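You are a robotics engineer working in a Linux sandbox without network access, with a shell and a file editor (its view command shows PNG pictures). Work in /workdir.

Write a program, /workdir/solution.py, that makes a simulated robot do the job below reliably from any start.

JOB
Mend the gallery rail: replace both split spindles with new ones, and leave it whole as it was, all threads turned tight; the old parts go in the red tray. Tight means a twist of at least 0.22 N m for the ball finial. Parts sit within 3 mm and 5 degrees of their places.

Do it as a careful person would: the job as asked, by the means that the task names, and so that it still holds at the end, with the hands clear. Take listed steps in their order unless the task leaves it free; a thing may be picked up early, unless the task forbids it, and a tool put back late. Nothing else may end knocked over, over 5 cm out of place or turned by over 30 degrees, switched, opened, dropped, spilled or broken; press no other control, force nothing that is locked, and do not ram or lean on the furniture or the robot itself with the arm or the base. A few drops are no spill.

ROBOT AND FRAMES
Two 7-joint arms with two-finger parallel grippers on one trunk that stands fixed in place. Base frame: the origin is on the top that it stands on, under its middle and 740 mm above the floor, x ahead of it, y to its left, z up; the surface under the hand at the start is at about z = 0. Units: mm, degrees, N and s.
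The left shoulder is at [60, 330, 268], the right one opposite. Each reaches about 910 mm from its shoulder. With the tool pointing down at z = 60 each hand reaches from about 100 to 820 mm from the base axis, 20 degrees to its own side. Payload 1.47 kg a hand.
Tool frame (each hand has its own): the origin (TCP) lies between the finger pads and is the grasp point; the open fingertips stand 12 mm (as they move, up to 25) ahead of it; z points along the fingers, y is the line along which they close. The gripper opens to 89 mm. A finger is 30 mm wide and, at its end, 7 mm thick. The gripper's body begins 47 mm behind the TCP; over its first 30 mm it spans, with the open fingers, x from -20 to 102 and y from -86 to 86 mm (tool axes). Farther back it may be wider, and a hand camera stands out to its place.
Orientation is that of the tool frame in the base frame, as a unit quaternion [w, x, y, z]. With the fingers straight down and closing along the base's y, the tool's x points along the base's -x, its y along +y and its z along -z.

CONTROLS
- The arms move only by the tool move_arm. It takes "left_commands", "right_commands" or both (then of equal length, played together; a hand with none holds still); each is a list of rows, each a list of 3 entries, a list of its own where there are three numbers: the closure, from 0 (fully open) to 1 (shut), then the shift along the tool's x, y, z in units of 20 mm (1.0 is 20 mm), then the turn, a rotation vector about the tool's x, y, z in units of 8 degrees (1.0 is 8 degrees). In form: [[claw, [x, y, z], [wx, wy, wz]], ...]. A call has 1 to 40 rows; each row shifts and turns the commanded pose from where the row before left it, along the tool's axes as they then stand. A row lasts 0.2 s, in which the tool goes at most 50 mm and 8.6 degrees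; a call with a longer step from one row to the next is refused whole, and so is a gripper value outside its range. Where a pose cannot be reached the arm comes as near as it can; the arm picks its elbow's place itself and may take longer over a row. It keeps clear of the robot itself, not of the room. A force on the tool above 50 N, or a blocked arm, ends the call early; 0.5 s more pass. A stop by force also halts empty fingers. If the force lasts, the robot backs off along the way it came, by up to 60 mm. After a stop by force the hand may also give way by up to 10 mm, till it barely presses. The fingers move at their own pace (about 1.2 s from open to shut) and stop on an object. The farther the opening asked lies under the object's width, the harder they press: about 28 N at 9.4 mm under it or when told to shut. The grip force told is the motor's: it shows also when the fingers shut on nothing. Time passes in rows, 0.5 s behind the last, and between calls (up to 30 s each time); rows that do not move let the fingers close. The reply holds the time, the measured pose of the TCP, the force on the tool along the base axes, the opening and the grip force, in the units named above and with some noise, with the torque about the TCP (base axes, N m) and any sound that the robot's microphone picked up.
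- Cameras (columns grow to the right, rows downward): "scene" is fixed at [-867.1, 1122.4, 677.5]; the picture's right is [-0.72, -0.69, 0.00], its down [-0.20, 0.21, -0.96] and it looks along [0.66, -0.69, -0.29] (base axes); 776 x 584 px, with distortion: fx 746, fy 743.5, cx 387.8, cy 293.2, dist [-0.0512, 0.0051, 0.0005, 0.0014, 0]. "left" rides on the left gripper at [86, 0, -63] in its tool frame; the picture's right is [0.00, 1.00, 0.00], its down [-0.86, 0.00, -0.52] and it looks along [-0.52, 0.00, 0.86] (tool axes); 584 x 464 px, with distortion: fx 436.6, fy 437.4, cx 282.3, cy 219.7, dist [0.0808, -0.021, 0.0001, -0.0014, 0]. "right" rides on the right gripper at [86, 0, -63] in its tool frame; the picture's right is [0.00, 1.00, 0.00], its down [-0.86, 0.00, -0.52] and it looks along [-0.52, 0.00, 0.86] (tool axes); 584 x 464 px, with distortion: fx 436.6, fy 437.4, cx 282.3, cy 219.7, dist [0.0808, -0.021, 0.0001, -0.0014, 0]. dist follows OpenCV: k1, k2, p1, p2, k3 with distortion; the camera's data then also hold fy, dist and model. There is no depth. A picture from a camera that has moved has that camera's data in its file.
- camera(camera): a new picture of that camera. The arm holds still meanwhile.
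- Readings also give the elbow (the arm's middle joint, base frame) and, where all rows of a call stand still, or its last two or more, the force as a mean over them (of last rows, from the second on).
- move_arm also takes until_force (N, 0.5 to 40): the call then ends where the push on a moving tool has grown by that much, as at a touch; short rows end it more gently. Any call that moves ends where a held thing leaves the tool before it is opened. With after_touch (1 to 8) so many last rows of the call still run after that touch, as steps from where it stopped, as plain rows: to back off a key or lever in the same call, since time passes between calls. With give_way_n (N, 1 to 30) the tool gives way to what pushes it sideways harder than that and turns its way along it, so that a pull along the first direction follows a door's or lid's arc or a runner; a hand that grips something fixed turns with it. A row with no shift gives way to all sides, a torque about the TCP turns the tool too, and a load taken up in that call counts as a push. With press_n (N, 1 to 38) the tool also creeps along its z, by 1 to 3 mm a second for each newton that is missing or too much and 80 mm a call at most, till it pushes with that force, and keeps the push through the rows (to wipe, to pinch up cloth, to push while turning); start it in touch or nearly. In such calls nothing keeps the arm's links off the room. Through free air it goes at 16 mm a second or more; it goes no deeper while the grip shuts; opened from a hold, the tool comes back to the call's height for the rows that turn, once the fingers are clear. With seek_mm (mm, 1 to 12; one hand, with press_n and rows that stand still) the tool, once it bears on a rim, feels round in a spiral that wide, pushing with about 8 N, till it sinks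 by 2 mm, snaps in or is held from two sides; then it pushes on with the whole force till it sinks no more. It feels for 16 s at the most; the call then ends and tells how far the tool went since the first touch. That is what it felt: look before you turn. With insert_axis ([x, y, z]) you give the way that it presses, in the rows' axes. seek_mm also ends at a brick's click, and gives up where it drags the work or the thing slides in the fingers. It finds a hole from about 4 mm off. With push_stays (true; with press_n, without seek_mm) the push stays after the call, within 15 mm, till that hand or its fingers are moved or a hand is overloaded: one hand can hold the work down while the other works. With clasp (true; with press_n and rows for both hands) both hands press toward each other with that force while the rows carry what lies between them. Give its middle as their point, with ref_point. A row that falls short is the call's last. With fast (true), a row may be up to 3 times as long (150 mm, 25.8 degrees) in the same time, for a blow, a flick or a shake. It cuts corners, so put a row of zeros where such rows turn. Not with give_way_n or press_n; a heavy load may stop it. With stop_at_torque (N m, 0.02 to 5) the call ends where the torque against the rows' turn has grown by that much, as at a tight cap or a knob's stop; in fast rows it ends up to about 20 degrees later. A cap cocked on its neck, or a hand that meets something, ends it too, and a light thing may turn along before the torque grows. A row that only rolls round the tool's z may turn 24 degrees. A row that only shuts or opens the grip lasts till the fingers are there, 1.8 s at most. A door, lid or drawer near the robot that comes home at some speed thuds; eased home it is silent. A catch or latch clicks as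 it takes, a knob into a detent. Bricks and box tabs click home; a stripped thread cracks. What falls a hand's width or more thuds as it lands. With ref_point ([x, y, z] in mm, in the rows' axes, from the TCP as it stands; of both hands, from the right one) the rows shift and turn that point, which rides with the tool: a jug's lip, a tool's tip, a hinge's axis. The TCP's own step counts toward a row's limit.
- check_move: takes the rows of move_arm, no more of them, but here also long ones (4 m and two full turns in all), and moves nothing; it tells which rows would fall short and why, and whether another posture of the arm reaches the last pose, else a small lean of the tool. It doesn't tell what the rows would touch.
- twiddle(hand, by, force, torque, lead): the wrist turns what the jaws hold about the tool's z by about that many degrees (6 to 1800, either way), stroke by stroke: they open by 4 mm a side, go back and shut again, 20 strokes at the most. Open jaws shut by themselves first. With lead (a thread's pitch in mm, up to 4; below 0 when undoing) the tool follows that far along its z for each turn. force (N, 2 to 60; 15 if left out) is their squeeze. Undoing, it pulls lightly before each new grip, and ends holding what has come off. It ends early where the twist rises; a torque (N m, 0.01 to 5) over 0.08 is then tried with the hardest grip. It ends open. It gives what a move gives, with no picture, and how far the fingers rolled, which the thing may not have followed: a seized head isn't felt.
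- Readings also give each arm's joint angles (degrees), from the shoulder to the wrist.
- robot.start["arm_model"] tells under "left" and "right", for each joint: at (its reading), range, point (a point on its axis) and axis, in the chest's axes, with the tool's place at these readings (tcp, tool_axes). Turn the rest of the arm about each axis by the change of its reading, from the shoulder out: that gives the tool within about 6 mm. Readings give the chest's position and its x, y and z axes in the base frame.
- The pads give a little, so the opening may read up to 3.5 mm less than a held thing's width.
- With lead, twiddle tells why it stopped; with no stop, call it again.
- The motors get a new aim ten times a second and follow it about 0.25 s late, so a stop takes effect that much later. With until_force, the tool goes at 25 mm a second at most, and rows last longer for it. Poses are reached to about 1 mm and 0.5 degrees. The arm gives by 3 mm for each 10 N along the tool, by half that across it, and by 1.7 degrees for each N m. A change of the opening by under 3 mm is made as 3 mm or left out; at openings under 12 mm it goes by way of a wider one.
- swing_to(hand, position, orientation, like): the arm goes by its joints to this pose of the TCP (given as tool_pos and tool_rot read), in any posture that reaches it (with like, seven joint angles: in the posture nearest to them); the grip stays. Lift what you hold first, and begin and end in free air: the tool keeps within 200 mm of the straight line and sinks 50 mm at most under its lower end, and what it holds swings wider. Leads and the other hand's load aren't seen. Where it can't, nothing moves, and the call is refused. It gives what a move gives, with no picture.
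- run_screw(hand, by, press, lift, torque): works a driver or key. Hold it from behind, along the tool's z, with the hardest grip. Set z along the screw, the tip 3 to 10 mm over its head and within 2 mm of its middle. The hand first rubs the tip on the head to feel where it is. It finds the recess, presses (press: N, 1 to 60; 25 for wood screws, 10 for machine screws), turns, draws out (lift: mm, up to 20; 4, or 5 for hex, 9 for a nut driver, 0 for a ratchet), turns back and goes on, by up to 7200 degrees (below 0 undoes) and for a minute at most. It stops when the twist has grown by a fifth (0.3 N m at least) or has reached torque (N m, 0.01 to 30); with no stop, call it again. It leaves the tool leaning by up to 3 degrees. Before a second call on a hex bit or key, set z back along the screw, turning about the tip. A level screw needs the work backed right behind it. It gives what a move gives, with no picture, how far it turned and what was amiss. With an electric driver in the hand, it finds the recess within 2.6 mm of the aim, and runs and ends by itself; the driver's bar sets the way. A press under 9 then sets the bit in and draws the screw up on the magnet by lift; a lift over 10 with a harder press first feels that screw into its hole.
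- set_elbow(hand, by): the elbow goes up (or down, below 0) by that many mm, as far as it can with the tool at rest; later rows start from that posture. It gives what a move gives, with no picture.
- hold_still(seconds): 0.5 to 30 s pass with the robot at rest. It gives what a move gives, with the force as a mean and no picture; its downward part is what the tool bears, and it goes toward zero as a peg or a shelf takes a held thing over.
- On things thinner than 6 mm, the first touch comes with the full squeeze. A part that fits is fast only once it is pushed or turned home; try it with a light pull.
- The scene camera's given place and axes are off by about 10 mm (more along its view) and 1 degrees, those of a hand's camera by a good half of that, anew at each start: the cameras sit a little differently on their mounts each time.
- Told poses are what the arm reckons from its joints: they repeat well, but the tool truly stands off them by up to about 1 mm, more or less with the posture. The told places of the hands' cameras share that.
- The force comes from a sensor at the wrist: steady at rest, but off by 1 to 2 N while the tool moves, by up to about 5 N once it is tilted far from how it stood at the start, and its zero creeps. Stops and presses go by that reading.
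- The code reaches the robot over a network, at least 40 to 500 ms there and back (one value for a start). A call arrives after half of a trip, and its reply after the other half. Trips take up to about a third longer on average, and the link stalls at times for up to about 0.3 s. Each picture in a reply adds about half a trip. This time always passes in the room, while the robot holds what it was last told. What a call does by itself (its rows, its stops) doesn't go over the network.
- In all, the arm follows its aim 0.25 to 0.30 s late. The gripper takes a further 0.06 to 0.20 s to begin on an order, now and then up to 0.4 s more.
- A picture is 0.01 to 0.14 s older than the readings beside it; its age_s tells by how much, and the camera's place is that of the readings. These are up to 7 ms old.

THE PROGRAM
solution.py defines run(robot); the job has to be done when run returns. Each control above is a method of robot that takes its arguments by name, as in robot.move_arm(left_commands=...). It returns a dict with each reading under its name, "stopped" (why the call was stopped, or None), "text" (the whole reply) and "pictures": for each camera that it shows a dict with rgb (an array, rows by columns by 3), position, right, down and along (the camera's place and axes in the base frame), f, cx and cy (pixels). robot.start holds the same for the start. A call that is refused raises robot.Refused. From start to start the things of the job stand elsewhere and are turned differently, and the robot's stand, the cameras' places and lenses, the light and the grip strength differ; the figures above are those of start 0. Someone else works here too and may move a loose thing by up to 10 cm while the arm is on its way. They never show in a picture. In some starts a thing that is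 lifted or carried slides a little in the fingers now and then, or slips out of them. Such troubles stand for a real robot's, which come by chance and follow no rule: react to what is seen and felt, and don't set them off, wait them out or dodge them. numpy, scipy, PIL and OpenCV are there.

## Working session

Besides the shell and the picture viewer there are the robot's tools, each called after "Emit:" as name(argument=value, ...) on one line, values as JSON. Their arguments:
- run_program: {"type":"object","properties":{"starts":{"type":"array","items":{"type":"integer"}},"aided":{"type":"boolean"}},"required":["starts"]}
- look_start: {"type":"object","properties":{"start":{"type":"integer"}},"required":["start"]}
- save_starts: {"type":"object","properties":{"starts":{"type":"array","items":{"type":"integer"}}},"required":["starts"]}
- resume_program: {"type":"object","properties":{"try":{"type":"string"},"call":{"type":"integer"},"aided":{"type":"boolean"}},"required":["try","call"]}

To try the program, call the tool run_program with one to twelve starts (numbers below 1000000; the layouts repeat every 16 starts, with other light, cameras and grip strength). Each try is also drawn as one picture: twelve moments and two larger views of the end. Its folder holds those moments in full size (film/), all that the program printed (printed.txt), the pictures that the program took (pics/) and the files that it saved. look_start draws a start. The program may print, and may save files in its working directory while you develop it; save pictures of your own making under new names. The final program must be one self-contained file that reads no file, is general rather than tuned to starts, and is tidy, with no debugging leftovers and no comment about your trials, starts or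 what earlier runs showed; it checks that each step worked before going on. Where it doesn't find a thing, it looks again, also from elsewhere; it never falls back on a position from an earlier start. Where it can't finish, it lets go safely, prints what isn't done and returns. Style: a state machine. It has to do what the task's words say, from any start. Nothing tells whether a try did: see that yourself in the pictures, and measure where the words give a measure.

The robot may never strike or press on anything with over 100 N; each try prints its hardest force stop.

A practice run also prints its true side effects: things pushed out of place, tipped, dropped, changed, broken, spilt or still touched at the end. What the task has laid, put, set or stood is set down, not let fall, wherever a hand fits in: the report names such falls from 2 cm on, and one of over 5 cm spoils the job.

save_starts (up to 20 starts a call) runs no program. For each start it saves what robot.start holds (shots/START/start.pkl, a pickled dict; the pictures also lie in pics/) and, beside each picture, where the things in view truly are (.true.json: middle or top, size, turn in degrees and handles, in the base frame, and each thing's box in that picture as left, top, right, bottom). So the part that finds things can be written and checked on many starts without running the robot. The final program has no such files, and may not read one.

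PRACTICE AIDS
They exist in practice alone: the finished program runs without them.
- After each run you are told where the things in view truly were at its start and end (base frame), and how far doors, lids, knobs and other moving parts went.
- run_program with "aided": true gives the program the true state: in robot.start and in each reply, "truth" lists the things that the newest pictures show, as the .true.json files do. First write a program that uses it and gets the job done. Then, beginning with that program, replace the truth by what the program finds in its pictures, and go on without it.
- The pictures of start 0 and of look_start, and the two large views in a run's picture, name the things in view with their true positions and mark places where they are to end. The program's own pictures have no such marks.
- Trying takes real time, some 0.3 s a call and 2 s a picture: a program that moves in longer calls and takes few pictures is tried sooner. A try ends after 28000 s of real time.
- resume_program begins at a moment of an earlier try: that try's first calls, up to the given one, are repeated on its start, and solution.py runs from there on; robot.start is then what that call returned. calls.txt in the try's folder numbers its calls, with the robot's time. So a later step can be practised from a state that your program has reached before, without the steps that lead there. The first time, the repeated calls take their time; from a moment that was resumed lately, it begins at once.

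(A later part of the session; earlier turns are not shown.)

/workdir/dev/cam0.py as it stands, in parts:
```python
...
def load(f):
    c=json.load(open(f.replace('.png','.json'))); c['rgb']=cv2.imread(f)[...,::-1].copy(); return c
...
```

```bash
cd /workdir && ls -la . dev runs
```

```text
.:
total 44
drwxr-xr-x  8 agent agent 4096 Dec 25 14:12 .
drwxr-xr-x 22 root  root  4096 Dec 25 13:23 ..
drwxr-xr-x  2 agent agent 4096 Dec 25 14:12 dev
drwxr-xr-x  2 agent agent 4096 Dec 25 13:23 pics
drwxr-xr-x 27 agent agent 4096 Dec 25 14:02 runs
drwxr-xr-x 18 agent agent 4096 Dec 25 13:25 shots
-rw-r--r--  1 agent agent 7792 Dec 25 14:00 solution.py
drwxr-xr-x  3 agent agent 4096 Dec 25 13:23 start0
drwxr-xr-x  2 agent agent 4096 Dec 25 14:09 view

dev:
total 64
drwxr-xr-x 2 agent agent 4096 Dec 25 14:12 .
drwxr-xr-x 8 agent agent 4096 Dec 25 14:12 ..
-rw-r--r-- 1 agent agent 4543 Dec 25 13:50 a1.py
-rw-r--r-- 1 agent agent 7792 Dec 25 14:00 a2.py
-rw-r--r-- 1 agent agent 1048 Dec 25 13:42 cam0.py
-rw-r--r-- 1 agent agent  430 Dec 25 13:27 e1.py
-rw-r--r-- 1 agent agent  516 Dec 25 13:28 e2.py
-rw-r--r-- 1 agent agent 1034 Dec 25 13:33 e3.py
-rw-r--r-- 1 agent agent  971 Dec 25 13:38 e4.py
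-rw-r--r-- 1 agent agent  483 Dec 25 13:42 e5.py
-rw-r--r-- 1 agent agent 1417 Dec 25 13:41 kin.py
-rw-r--r-- 1 agent agent 2801 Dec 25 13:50 lib0.py
-rw-r--r-- 1 agent agent  621 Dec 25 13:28 mont.py
-rw-r--r-- 1 agent agent 1601 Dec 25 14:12 p_geom.py

runs:
total 108
drwxr-xr-x 27 agent agent 4096 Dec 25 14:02 .
drwxr-xr-x  8 agent agent 4096 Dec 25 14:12 ..
drwxr-xr-x  4 agent agent 4096 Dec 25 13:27 002_start2
drwxr-xr-x  4 agent agent 4096 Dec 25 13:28 003_start2
drwxr-xr-x  4 agent agent 4096 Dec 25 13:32 004_start2
drwxr-xr-x  4 agent agent 4096 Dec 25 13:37 005_start2
drwxr-xr-x  4 agent agent 4096 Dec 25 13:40 006_start2
drwxr-xr-x  4 agent agent 4096 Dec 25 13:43 007_start2
drwxr-xr-x  4 agent agent 4096 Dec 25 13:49 008_start2
drwxr-xr-x  4 agent agent 4096 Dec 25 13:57 009_start0
drwxr-xr-x  4 agent agent 4096 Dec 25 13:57 009_start1
drwxr-xr-x  4 agent agent 4096 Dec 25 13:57 009_start3
drwxr-xr-x  4 agent agent 4096 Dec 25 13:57 009_start4
drwxr-xr-x  4 agent agent 4096 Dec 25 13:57 009_start5
drwxr-xr-x  4 agent agent 4096 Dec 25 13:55 009_start8
drwxr-xr-x  4 agent agent 4096 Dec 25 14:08 010_start10
drwxr-xr-x  4 agent agent 4096 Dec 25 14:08 010_start11
drwxr-xr-x  4 agent agent 4096 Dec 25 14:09 010_start12
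drwxr-xr-x  4 agent agent 4096 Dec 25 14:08 010_start13
drwxr-xr-x  4 agent agent 4096 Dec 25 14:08 010_start14
drwxr-xr-x  4 agent agent 4096 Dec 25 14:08 010_start15
drwxr-xr-x  4 agent agent 4096 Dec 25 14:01 010_start16
drwxr-xr-x  4 agent agent 4096 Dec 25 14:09 010_start17
drwxr-xr-x  4 agent agent 4096 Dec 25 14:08 010_start6
drwxr-xr-x  4 agent agent 4096 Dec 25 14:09 010_start7
drwxr-xr-x  4 agent agent 4096 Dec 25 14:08 010_start8
drwxr-xr-x  4 agent agent 4096 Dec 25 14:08 010_start9
```

```bash
cd /workdir && cat dev/p_geom.py && cat dev/a2.py && cat dev/cam0.py && cat dev/mont.py && cat dev/kin.py
```

```text
import cv2
import numpy as np
from scipy import ndimage
from scipy.optimize import least_squares
from scipy.spatial.transform import Rotation

X, Y, Z = np.eye(3)


# ---------------------------------------------------------------- geometry

def pose(place=(0, 0, 0), axes=np.eye(3)):
    """A rigid transform as a 4 x 4 matrix."""
    matrix = np.eye(4)
    matrix[:3, :3], matrix[:3, 3] = axes, place
    return matrix


def turn(vector):
    """The rotation matrix of a rotation vector in degrees."""
    return Rotation.from_rotvec(vector, degrees=True).as_matrix()


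def turn_vector(axes):
    return Rotation.from_matrix(axes).as_rotvec(degrees=True)


def nudge(six):
    """The transform of three shifts (mm) and three turns (degrees)."""
    return pose(six[:3], turn(six[3:]))


def apply(matrix, points):
    return np.asarray(points, float) @ matrix[:3, :3].T + matrix[:3, 3]


inverse = np.linalg.inv
length = np.linalg.norm


def lathe(profile, sides=20):
    """A turned solid as convex pieces, from its (height, radius) profile."""
    angle = np.linspace(0, 2 * np.pi, sides, endpoint=False)
    rings = [np.c_[r * np.cos(angle), r * np.sin(angle), np.full(sides, z)] for z, r in profile]
    return [np.vstack(pair) for pair in zip(rings, rings[1:])]


def bar(section, half_length, pieces=1):
    """A bar along y as convex pieces, from its (height, half width) section."""
    cuts = np.linspace(-half_length, half_length, pieces + 1)
    return [np.array([(side * half, y, z) for z, half in section for side in (-1, 1) for y in ends])
            for ends in zip(cuts, cuts[1:])]
import numpy as np, pickle
from scipy.spatial.transform import Rotation as Rot
LOG=open('log.txt','w'); DATA=[]
def log(*a): print(*a,file=LOG,flush=True)
def q2R(q): return Rot.from_quat([q[1],q[2],q[3],q[0]]).as_matrix()
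def down(yaw,pitch=0):
    a=np.radians(yaw)
    R=np.array([[np.cos(a),np.sin(a),0],[np.sin(a),-np.cos(a),0],[0,0,-1.]])
    return R@Rot.from_rotvec([0,-np.radians(pitch),0]).as_matrix()
class Stop(Exception): pass
SEEN={}; LAST=[]
def note(r,tag):
    out=[]
    for t in r['truth']:
        if 'centre' not in t: continue
        SEEN[t['name']]=np.array(t['centre'])
        if not any(n==t['name'] and np.abs(np.array(c)-t['centre']).max()<2 and abs(tl-t['tilt'])<2 and abs(y-t['yaw'])<3 for n,c,tl,y in LAST):
            LAST.append((t['name'],t['centre'],t['tilt'],t['yaw'])); out.append((t['name'][:6],[int(v) for v in t['centre']],int(t['yaw']),t['tilt']))
    if tag!='start' and out: log('T',tag,*out)
class Arm:
    def __init__(s,robot,side):
        s.robot=robot; s.side=side; s.s=1 if side=='left' else -1; s.claw=0.; s.take(robot.start); s.reset(); s.yaw=-180*s.s; s.pitch=0
    def reset(s): s.cp,s.cR=s.p,s.R
    def take(s,r):
        s.r=r; s.p=np.array(r[s.side+'_tool_pos'],float); s.R=q2R(r[s.side+'_tool_rot'])
        s.F=np.array(r[s.side+'_force']); s.open=r[s.side+'_opening']; s.q=r[s.side+'_joint angles']; return r
    def send(s,rows,**k):
        r=s.take(s.robot.move_arm(**{s.side+'_commands':rows},**k))
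        if r['stopped'] and 'as was asked' not in r['stopped']:
            s.reset(); log('STOP',s.side,r['t'],s.p,r['stopped'],[l for l in r['text'].split('\n') if 'sound' in l or 'micro' in l]); raise Stop()
        return r
    def go(s,p,yaw=None,pitch=None,step=30,**k):
        yaw=s.yaw if yaw is None else yaw; pitch=s.pitch if pitch is None else pitch; p=np.array(p,float)
        n=int(max(1,np.ceil(np.linalg.norm(p-s.cp)/step),np.ceil(np.hypot(yaw-s.yaw,pitch-s.pitch)/7.5)))
        rows=[]; a,A=s.cp,s.cR
        for u in np.arange(1,n+1)/n:
            b=s.cp+(p-s.cp)*u; B=down(s.yaw+(yaw-s.yaw)*u,s.pitch+(pitch-s.pitch)*u)
            rows.append([s.claw,(A.T@(b-a)/20).tolist(),(Rot.from_matrix(A.T@B).as_rotvec(degrees=True)/8).tolist()]); a,A=b,B
        s.yaw,s.pitch=yaw,pitch
        for i in range(0,n,40):
            r=s.send(rows[i:i+40],**k)
            if r['stopped']: break
        if r['stopped'] or np.linalg.norm(s.p-p)>3: s.reset()
        else: s.cp=p+0.25*(s.p-p); s.cR=A@Rot.from_rotvec(0.25*Rot.from_matrix(A.T@s.R).as_rotvec()).as_matrix()
        log(f"[{r['t']:.0f}] {s.side} go {p.round(1)} {yaw} {pitch} err={(s.p-p).round(1)} {Rot.from_matrix(A.T@s.R).as_rotvec(degrees=True).round(1)} F={s.F} o={s.open} q={np.round(s.q).astype(int).tolist()}", 'touch' if r['stopped'] else '')
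        note(r,'mv')
    def grip(s,mm):
        s.claw=float(np.clip(1-mm/89,0,1)); s.send([[s.claw,[0,0,0],[0,0,0]]]); log('grip',mm,s.open)
    def look(s,tag):
        r=s.robot.camera(camera=s.side); c=r['pictures'][s.side]; note(r,tag)
        DATA.append(dict(tag=tag,side=s.side,pic=c,p=s.p,R=s.R,open=s.open,truth=r['truth']))
    def view(s,t,yaw,slant,dist,tag):
        R=down(yaw,slant-31.25); cam=np.array(t)-dist*(R@[-0.519,0,0.855]); s.go(cam-R@[86,0,-63],yaw,slant-31.25); s.look(tag)
    def rest(s): s.go([s.p[0],s.p[1],max(s.p[2],330)]); s.go([300,s.s*430,380],0,0)
def run(robot):
    L=Arm(robot,'left'); Rr=Arm(robot,'right')
    try: job(robot,L,Rr)
    except Stop: log('GAVE UP')
    finally: pickle.dump(DATA,open('data.pkl','wb'))
def dropped(A,tag):
    p=A.p.copy(); note(A.robot.hold_still(seconds=3),'fell'); A.grip(89); A.go([p[0],p[1],330]); t=[np.clip(p[0],230,330),p[1],0]
    A.view(t,0,15,450,tag+' lost'); A.view(t,-90*A.s,20,420,tag+' lost'); A.view(t,-180*A.s,15,450,tag+' lost'); A.rest()
def job(robot,L,Rr):
    note(robot.start,'start'); cx,cy,_=SEEN['ball finial']
    for A in (L,Rr): A.go([A.p[0],A.p[1],400]); A.go([300,A.s*430,400])
    for A in (Rr,L):
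        s=A.s
        A.view([280,s*300,0],-180*s,15,480,'over'); A.view([280,0,0],-180*s,15,480,'over')
        c=[cx,cy,70]
        A.view(c,-180*s,22,340,'cal'); A.view(c,-90*s,31,340,'cal'); A.view(c,0,31,330,'cal'); A.view(c,0,50,290,'cal')
        A.view([300,cy+s*50,0],0,15,470,'over'); A.view([300,cy+s*280,0],0,15,470,'over')
        A.rest()
    L.go([cx,cy,260],0,0); L.grip(60); L.go([cx,cy,200]); L.look('finial on')
    L.go([cx,cy,159],step=10); L.grip(0); L.look('finial held')
    for i in range(5):
        r=L.take(robot.twiddle(hand='left',by=-1800,force=30,lead=-1.25)); log(r['stopped'],r['fingers rolled'],L.p)
        if r['stopped'] and 'off' in r['stopped']: break
    L.reset(); L.claw=1.; L.yaw=(np.degrees(np.arctan2(L.R[1,0],L.R[0,0]))+200)%360-200
    fp=[400,cy+200]; finial=True
    try:
        L.go([cx,cy,200],step=10); L.go([cx,cy,200],0,0); L.look('finial up')
        L.go(fp+[200]); L.go(fp+[55]); L.look('finial low')
        L.go(fp+[15],step=2,until_force=3); L.grip(60); L.go(fp+[200])
    except Stop: dropped(L,'finial'); finial=False; L.grip(60)
    L.go([cx+30,cy,240],0,0); L.look('stud')
    L.go([cx,cy,200],-90); L.look('rail on'); L.go([cx,cy,137],step=10); L.grip(0); L.look('rail held')
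    try:
        L.go([cx,cy,180],step=5); L.look('rail up')
        L.go([325,cy,180]); L.go([325,cy,45]); L.look('rail low')
        L.go([325,cy,10],step=2,until_force=3); L.grip(60); L.go([325,cy,250])
    except Stop: dropped(L,'rail'); return
    L.view([cx,cy,70],0,35,330,'open rail'); L.rest()
    for k,dy in enumerate([-55,110]):
      try:
        Rr.grip(38); R=down(0,55); g=np.array([cx,cy+dy,100.])-R[:,2]*3
        Rr.go([330,cy-200,300],0,30); Rr.go(g-R[:,2]*60+[0,0,60],0,55); Rr.go(g-R[:,2]*60); Rr.look('split before'); Rr.go(g,step=10); Rr.grip(0); Rr.look('split held')
        Rr.go(g+[0,0,30],step=5); Rr.go(g+[60,0,50]); Rr.look('split up')
        t=SEEN.get('red tray',[275,cy-320]); tp=np.array([t[0]+40,t[1]+(25 if k else -25),0])
        Rr.go([330,cy+dy,200],0,20); Rr.go(tp+[0,0,200],90,0); Rr.go(tp+[0,0,180],180,-20); Rr.look('tray'); Rr.go(tp+[0,0,70]); Rr.look('split low')
        Rr.go(tp+[0,0,15],step=2,until_force=2); Rr.grip(38); Rr.go(tp+[0,0,250],180,0); Rr.look('laid'); Rr.go([330,cy-250,300],90,0)
      except Stop: dropped(Rr,'split')
    Rr.rest(); ok=True
    for sy,dy in [(272,-55),(328,110)]:
      try:
        L.grip(38); L.go([242,cy+sy,260],0,20)
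        L.go([242,cy+sy,160]); L.look('new before'); L.go([242,cy+sy,98],step=10); L.grip(0); L.look('new held')
        L.go([242,cy+sy,125],step=5); L.go([290,cy+sy,150]); L.look('new up'); L.go([290,cy+dy,160])
        L.go([cx,cy+dy,130]); L.look('new low')
        L.go([cx,cy+dy,92],step=2,until_force=5); L.look('new in'); L.grip(38); L.go([cx,cy+dy,200]); L.look('new done')
      except Stop: dropped(L,'new'); ok=False
    L.grip(70)
    L.go([325,cy,200],-90,0); L.look('rail parked'); h=SEEN['handrail']
    try:
        L.go([h[0],h[1],80]); L.look('rail parked'); h=SEEN['handrail']
        L.go([h[0],h[1],25],step=15); L.grip(0); L.look('rail held'); L.go([h[0],h[1],185]); L.look('rail up')
        L.go([cx,cy,185]); L.look('rail over')
        L.go([cx,cy,130],step=2,until_force=6); L.look('rail seated'); L.grip(70); L.go([cx,cy,220])
    except Stop: dropped(L,'rail'); return
    if not finial: return
    try:
        L.go(fp+[200],0); L.look('finial parked'); f=SEEN['ball finial']; L.go([f[0],f[1],80]); L.look('finial parked'); f=SEEN['ball finial']
        L.go([f[0],f[1],27],step=15); L.grip(0); L.look('finial held'); L.go([f[0],f[1],195]); L.go([cx,cy,195]); L.look('finial over'); L.go([cx,cy,178],step=5)
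        L.go([cx,cy,155],step=1,until_force=3); L.look('finial start')
    except Stop: dropped(L,'finial')
import json,cv2,numpy as np
def load(f):
    c=json.load(open(f.replace('.png','.json'))); c['rgb']=cv2.imread(f)[...,::-1].copy(); return c
def proj(c,P):
    R=np.array([c['right'],c['down'],c['along']]); X=(np.asarray(P,float)-c['position'])@R.T
    x,y=X[...,0]/X[...,2],X[...,1]/X[...,2]; k1,k2,p1,p2,k3=c['dist']; r=x*x+y*y; g=1+k1*r+k2*r*r+k3*r**3
    return np.stack([c['cx']+c['f']*(x*g+2*p1*x*y+p2*(r+2*x*x)),c['cy']+c['fy']*(y*g+p1*(r+2*y*y)+2*p2*x*y)],-1)
def rect(c,o,u,v,nu,nv,s,grid=10):
    a,b=np.meshgrid(np.arange(nu*s)/s,np.arange(nv*s)/s)
    P=np.array(o)+a[...,None]*np.array(u)+b[...,None]*np.array(v); m=proj(c,P).astype(np.float32)
    im=cv2.remap(c['rgb'],m[...,0],m[...,1],cv2.INTER_CUBIC)[...,::-1].copy()
    for i in range(0,nu,grid):
        im[::3,i*s]=(0,255,255); cv2.putText(im,'%g'%(np.dot(o,np.abs(u))+i*np.sum(u)),(i*s+2,12),0,0.35,(0,255,255))
    for i in range(0,nv,grid):
        im[i*s,::3]=(0,255,255); cv2.putText(im,'%g'%(np.dot(o,np.abs(v))+i*np.sum(v)),(2,i*s+12),0,0.35,(0,255,255))
    return im
import sys,cv2,numpy as np
out=sys.argv[1]; cols=int(sys.argv[2]); sc=float(sys.argv[3]); fs=sys.argv[4:]
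ims=[cv2.imread(f) for f in fs]
h=max(i.shape[0] for i in ims); w=max(i.shape[1] for i in ims)
ims=[cv2.copyMakeBorder(i,0,h-i.shape[0],0,w-i.shape[1],0) for i in ims]
ims=[cv2.resize(i,None,fx=sc,fy=sc,interpolation=cv2.INTER_CUBIC if sc>1 else cv2.INTER_AREA) for i in ims]
for i,f in zip(ims,fs): cv2.putText(i,'/'.join(f.split('/')[-3::2]),(4,14),0,0.45,(0,255,255),1)
while len(ims)%cols: ims.append(np.zeros_like(ims[0]))
cv2.imwrite(out,np.vstack([np.hstack(ims[i:i+cols]) for i in range(0,len(ims),cols)]))
import numpy as np, pickle
from scipy.spatial.transform import Rotation as Rot
from scipy.optimize import least_squares
exec(open('/workdir/dev/lib0.py').read())
d=pickle.load(open('/workdir/shots/2/start.pkl','rb'))
def fk(side,q,pts=False):
    m=d['arm_model'][side]; R=np.eye(3); t=np.zeros(3); P=[]
    for a,p,q0,qi in zip(m['axis'],m['point'],m['at'],q):
        a=np.array(a);a=a/np.linalg.norm(a);p=np.array(p)
        P.append(R@p+t+[0,0,268])
        Ri=Rot.from_rotvec(a*np.radians(qi-q0)).as_matrix()
        t=t+R@(p-Ri@p); R=R@Ri
    out=R@np.array(m['tcp'])+t+[0,0,268], R@np.array(m['tool_axes']).T
    return (out+(P,)) if pts else out
def ik(side,p,R,q0,w=0.02):
    m=d['arm_model'][side]; lo,hi=np.array(m['range']).T
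    def f(q):
        pp,RR=fk(side,q)
        return np.r_[pp-p,np.degrees(Rot.from_matrix(RR@R.T).as_rotvec())*3,w*(q-q0)]
    s=least_squares(f,np.clip(q0,lo+1,hi-1),bounds=(lo,hi)); return s.x,np.linalg.norm(s.fun[:6])
if __name__=='__main__':
    np.set_printoptions(precision=1,suppress=True)
    print(fk('left',[33,-52,15,176,14,56,34],True))
    print(fk('right',[-25,-31,44,167,90,72,44],True))
    for p in [(242,347,110),(242,303,110),(242,247,110),(205,240,112),(205,-80,112),(230,-310,60),(275,-345,60)]:
        for R,n in [(down(0),'d'),(down(0,20),'p20'),(down(0,-20),'p-20')]:
            print(p,n,*ik('left',np.array(p),R,np.array([20,-50,0,170,0,60,20.])))
```

```bash
cd /workdir && cat > dev/dump.py <<'E'
import pickle,sys,cv2,numpy as np
st=sys.argv[1]; idx=[int(i) for i in sys.argv[4:]]; cols=int(sys.argv[2]); sc=float(sys.argv[3])
D=pickle.load(open(st if st.endswith('pkl') else f'runs/010_start{st}/data.pkl','rb'))
if not idx:
    print([(i,d['tag'],d['side'][0]) for i,d in enumerate(D)]); sys.exit()
ims=[]
for i in idx:
    im=cv2.resize(D[i]['pic']['rgb'][...,::-1],None,fx=sc,fy=sc,interpolation=cv2.INTER_AREA if sc<1 else cv2.INTER_CUBIC).copy(); cv2.putText(im,f"{i} {D[i]['tag']} {D[i]['side']}",(4,14),0,0.45,(0,255,255),1); ims.append(im)
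while len(ims)%cols: ims.append(np.zeros_like(ims[0]))
cv2.imwrite('view/m.png',np.vstack([np.hstack(ims[i:i+cols]) for i in range(0,len(ims),cols)]))
E
python dev/dump.py 6 4 0.8; python dev/dump.py 6 4 0.8 0 1 2 3 4 5 6 7 8 9 10 11 12 13 14 15; python -c "
import pickle
D=pickle.load(open('runs/010_start6/data.pkl','rb'));print(D[0]['pic'].keys());print({k:v for k,v in D[0]['pic'].items() if k!='rgb'});print(D[4]['truth'])"
```

```text
[(0, 'over', 'r'), (1, 'over', 'r'), (2, 'cal', 'r'), (3, 'cal', 'r'), (4, 'cal', 'r'), (5, 'cal', 'r'), (6, 'over', 'r'), (7, 'over', 'r'), (8, 'over', 'l'), (9, 'over', 'l'), (10, 'cal', 'l'), (11, 'cal', 'l'), (12, 'cal', 'l'), (13, 'cal', 'l'), (14, 'over', 'l'), (15, 'over', 'l'), (16, 'finial on', 'l'), (17, 'finial held', 'l'), (18, 'finial up', 'l'), (19, 'finial low', 'l'), (20, 'stud', 'l'), (21, 'rail on', 'l'), (22, 'rail held', 'l'), (23, 'rail up', 'l'), (24, 'rail low', 'l'), (25, 'open rail', 'l'), (26, 'split before', 'r'), (27, 'split held', 'r'), (28, 'split up', 'r'), (29, 'tray', 'r'), (30, 'split low', 'r'), (31, 'laid', 'r'), (32, 'split before', 'r'), (33, 'split held', 'r'), (34, 'split up', 'r'), (35, 'tray', 'r'), (36, 'split low', 'r'), (37, 'laid', 'r'), (38, 'new before', 'l'), (39, 'new held', 'l'), (40, 'new up', 'l'), (41, 'new low', 'l'), (42, 'new in', 'l'), (43, 'new done', 'l'), (44, 'new before', 'l'), (45, 'new held', 'l'), (46, 'new up', 'l'), (47, 'new low', 'l'), (48, 'new in', 'l'), (49, 'new done', 'l'), (50, 'rail parked', 'l'), (51, 'rail parked', 'l'), (52, 'rail held', 'l'), (53, 'rail up', 'l'), (54, 'rail over', 'l'), (55, 'rail seated', 'l'), (56, 'finial parked', 'l'), (57, 'finial parked', 'l'), (58, 'finial held', 'l'), (59, 'finial over', 'l'), (60, 'finial start', 'l')]
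dict_keys(['position', 'right', 'down', 'along', 'f', 'cx', 'cy', 'fy', 'dist', 'model', 'age_s', 'rgb'])
{'position': array([ 156.3, -298.9,  463.2]), 'right': array([-5.0e-04,  1.0e+00, -2.5e-03]), 'down': array([0.9671, 0.0011, 0.2542]), 'along': array([ 0.2542, -0.0023, -0.9671]), 'f': 436.6, 'cx': 282.3, 'cy': 219.7, 'fy': 437.4, 'dist': array([ 0.0808, -0.021 ,  0.0001, -0.0014,  0.    ]), 'model': 'radial', 'age_s': 0.086}
[{'name': 'turned spindle', 'centre': [205.0, 240.0, 67.0], 'size': [24.0, 24.0, 113.0], 'yaw': -90.0, 'tilt': 0, 'foot_top_z': [10.0, 123.0]}, {'name': 'turned spindle', 'centre': [242.0, 403.0, 65.0], 'size': [24.0, 24.0, 113.0], 'yaw': -90.0, 'tilt': 0, 'foot_top_z': [8.0, 121.0]}, {'name': 'turned spindle', 'centre': [205.0, 130.0, 67.0], 'size': [24.0, 24.0, 113.0], 'yaw': -90.0, 'tilt': 0, 'foot_top_z': [10.0, 123.0]}, {'name': 'turned spindle', 'centre': [242.0, 347.0, 65.0], 'size': [24.0, 24.0, 113.0], 'yaw': -90.0, 'tilt': 0, 'foot_top_z': [8.0, 121.0]}, {'name': 'turned spindle', 'centre': [205.0, -35.0, 67.0], 'size': [24.0, 24.0, 113.0], 'yaw': -90.0, 'tilt': 0, 'foot_top_z': [10.0, 123.0]}, {'name': 'turned spindle', 'centre': [205.0, -90.0, 67.0], 'size': [24.0, 24.0, 113.0], 'yaw': -90.0, 'tilt': 0, 'foot_top_z': [10.0, 123.0]}, {'name': 'handrail', 'centre': [205.0, 75.0, 122.0], 'size': [380.0, 39.0, 20.0], 'yaw': -90.0, 'tilt': 0, 'foot_top_z': [112.0, 132.0]}, {'name': 'ball finial', 'centre': [205.0, 75.0, 157.0], 'size': [34.0, 32.0, 50.0], 'yaw': -90.0, 'tilt': 0, 'foot_top_z': [132.0, 182.0]}, {'name': 'split spindle', 'centre': [205.0, 185.0, 67.0], 'size': [24.0, 24.0, 113.0], 'yaw': -90.0, 'tilt': 0, 'foot_top_z': [10.0, 123.0]}, {'name': 'split spindle', 'centre': [205.0, 20.0, 67.0], 'size': [24.0, 24.0, 113.0], 'yaw':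 -90.0, 'tilt': 0, 'foot_top_z': [10.0, 123.0]}, {'name': 'scrap tray', 'top': [275.0, -245.0, 4.0], 'size': [124.0, 184.0], 'yaw': -90.0}, {'name': 'gallery rail base', 'centre': [205.0, 75.0, 72.0], 'size': [390.0, 56.0, 143.0], 'yaw': -90.0, 'tilt': 0, 'foot_top_z': [0.0, 143.0]}, {'name': 'rail leaflet', 'centre': [598.0, -138.0, 133.0], 'size': [420.0, 193.0, 265.0], 'yaw': -81.0, 'tilt': 0, 'foot_top_z': [0.0, 265.0]}, {'name': 'red tray', 'centre': [275.0, -245.0, 20.0], 'size': [130.0, 190.0, 40.0], 'yaw': -90.0, 'tilt': 0, 'foot_top_z': [0.0, 40.0]}]
```

View /workdir/view/m.png

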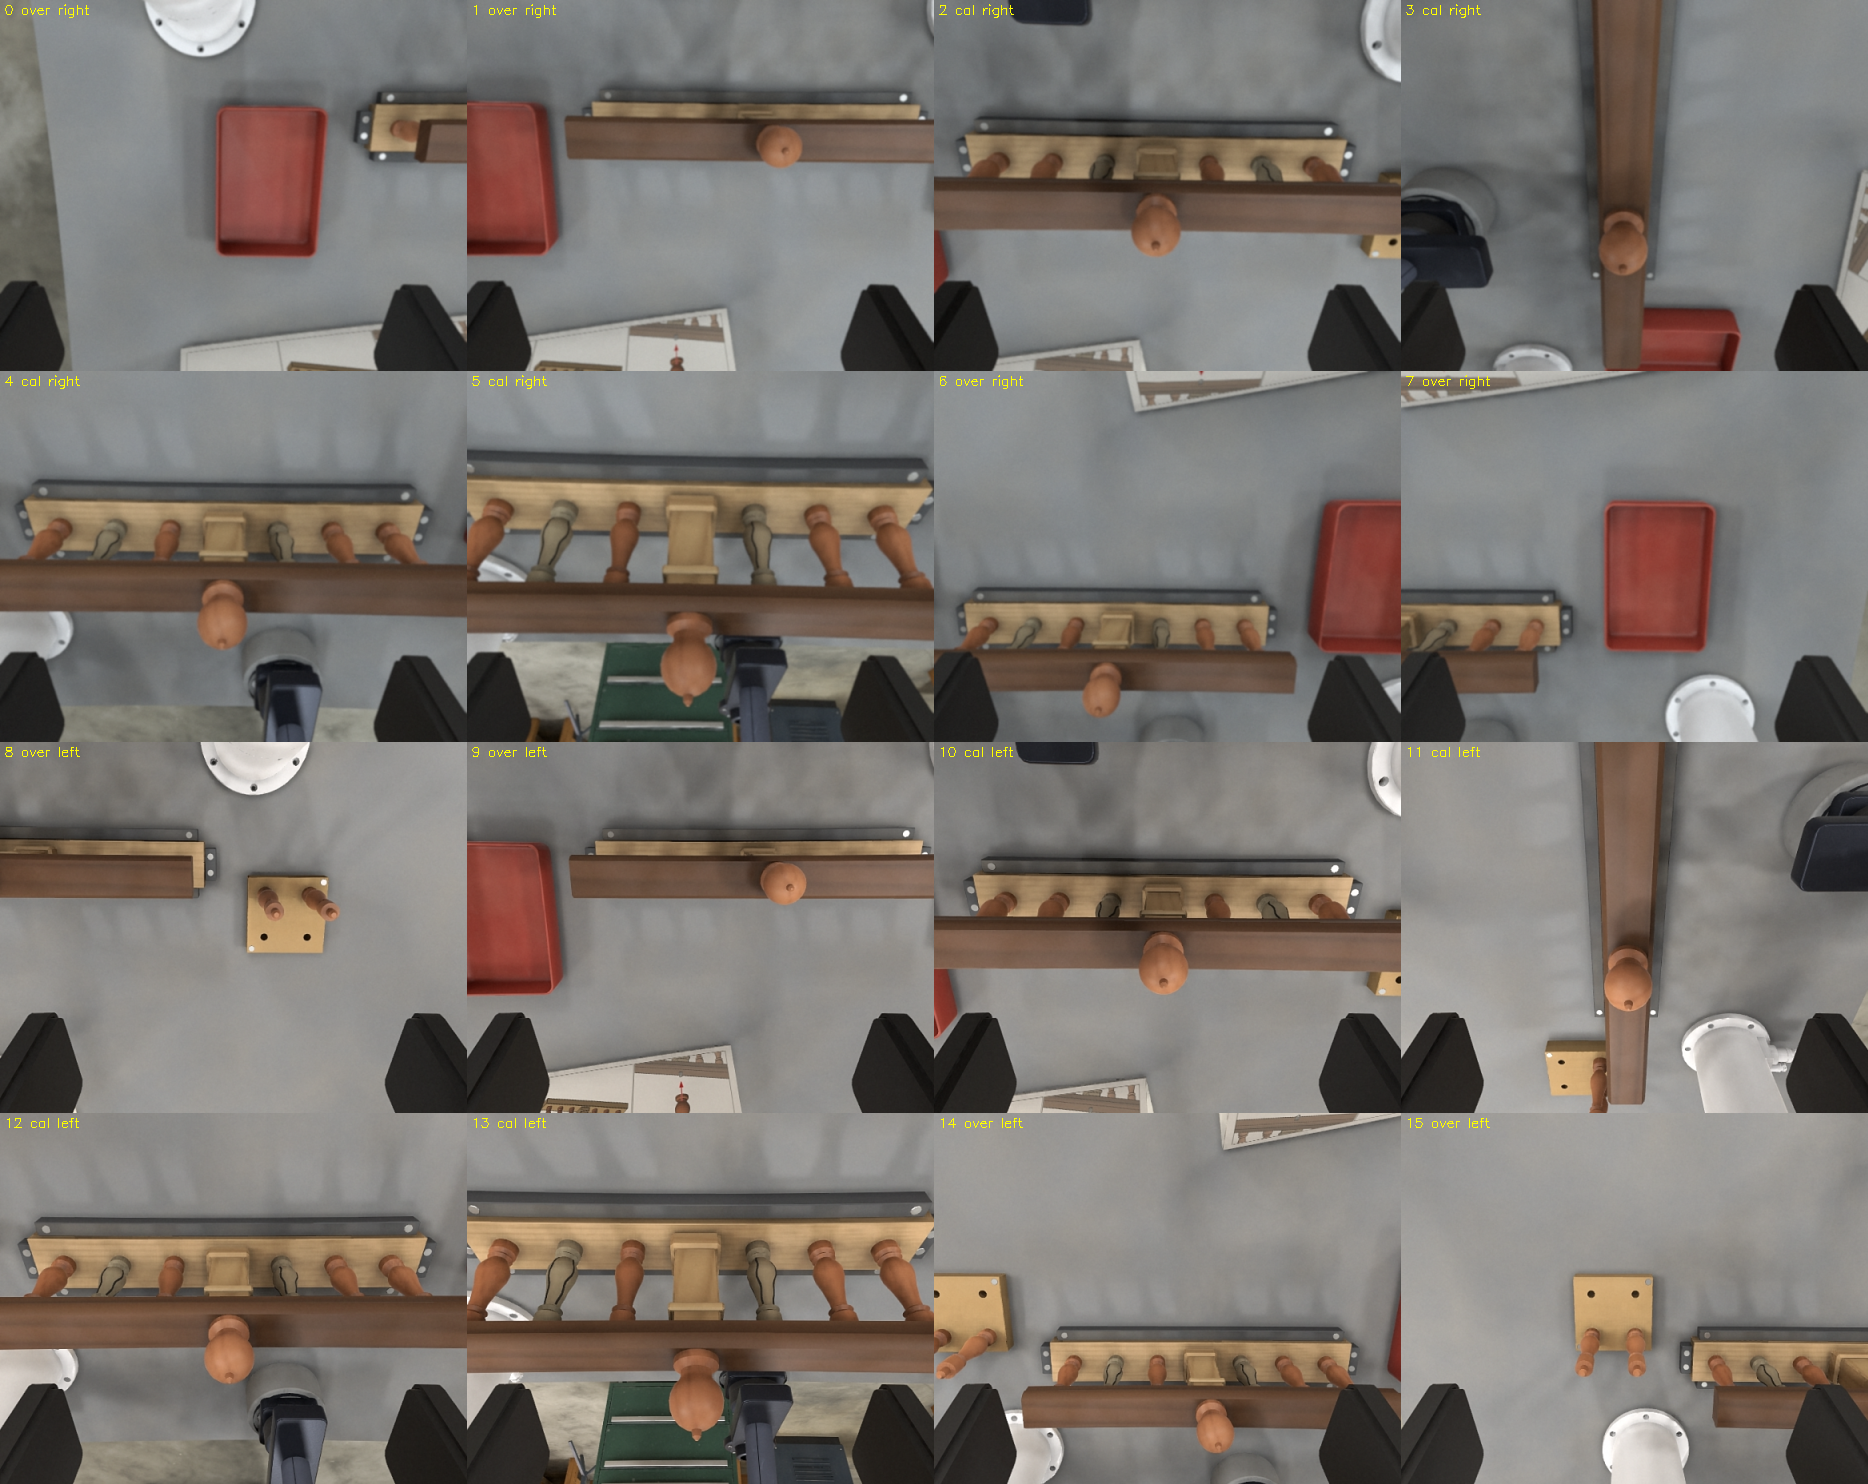

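```bash
cd /workdir && python dev/dump.py 6 5 0.65 16 17 18 19 20 21 22 23 24 25 26 27 28 29 30 31 38 39 40 41 42 43 50 51 52 54 55 57 59 60
```

```text
(no output)
```

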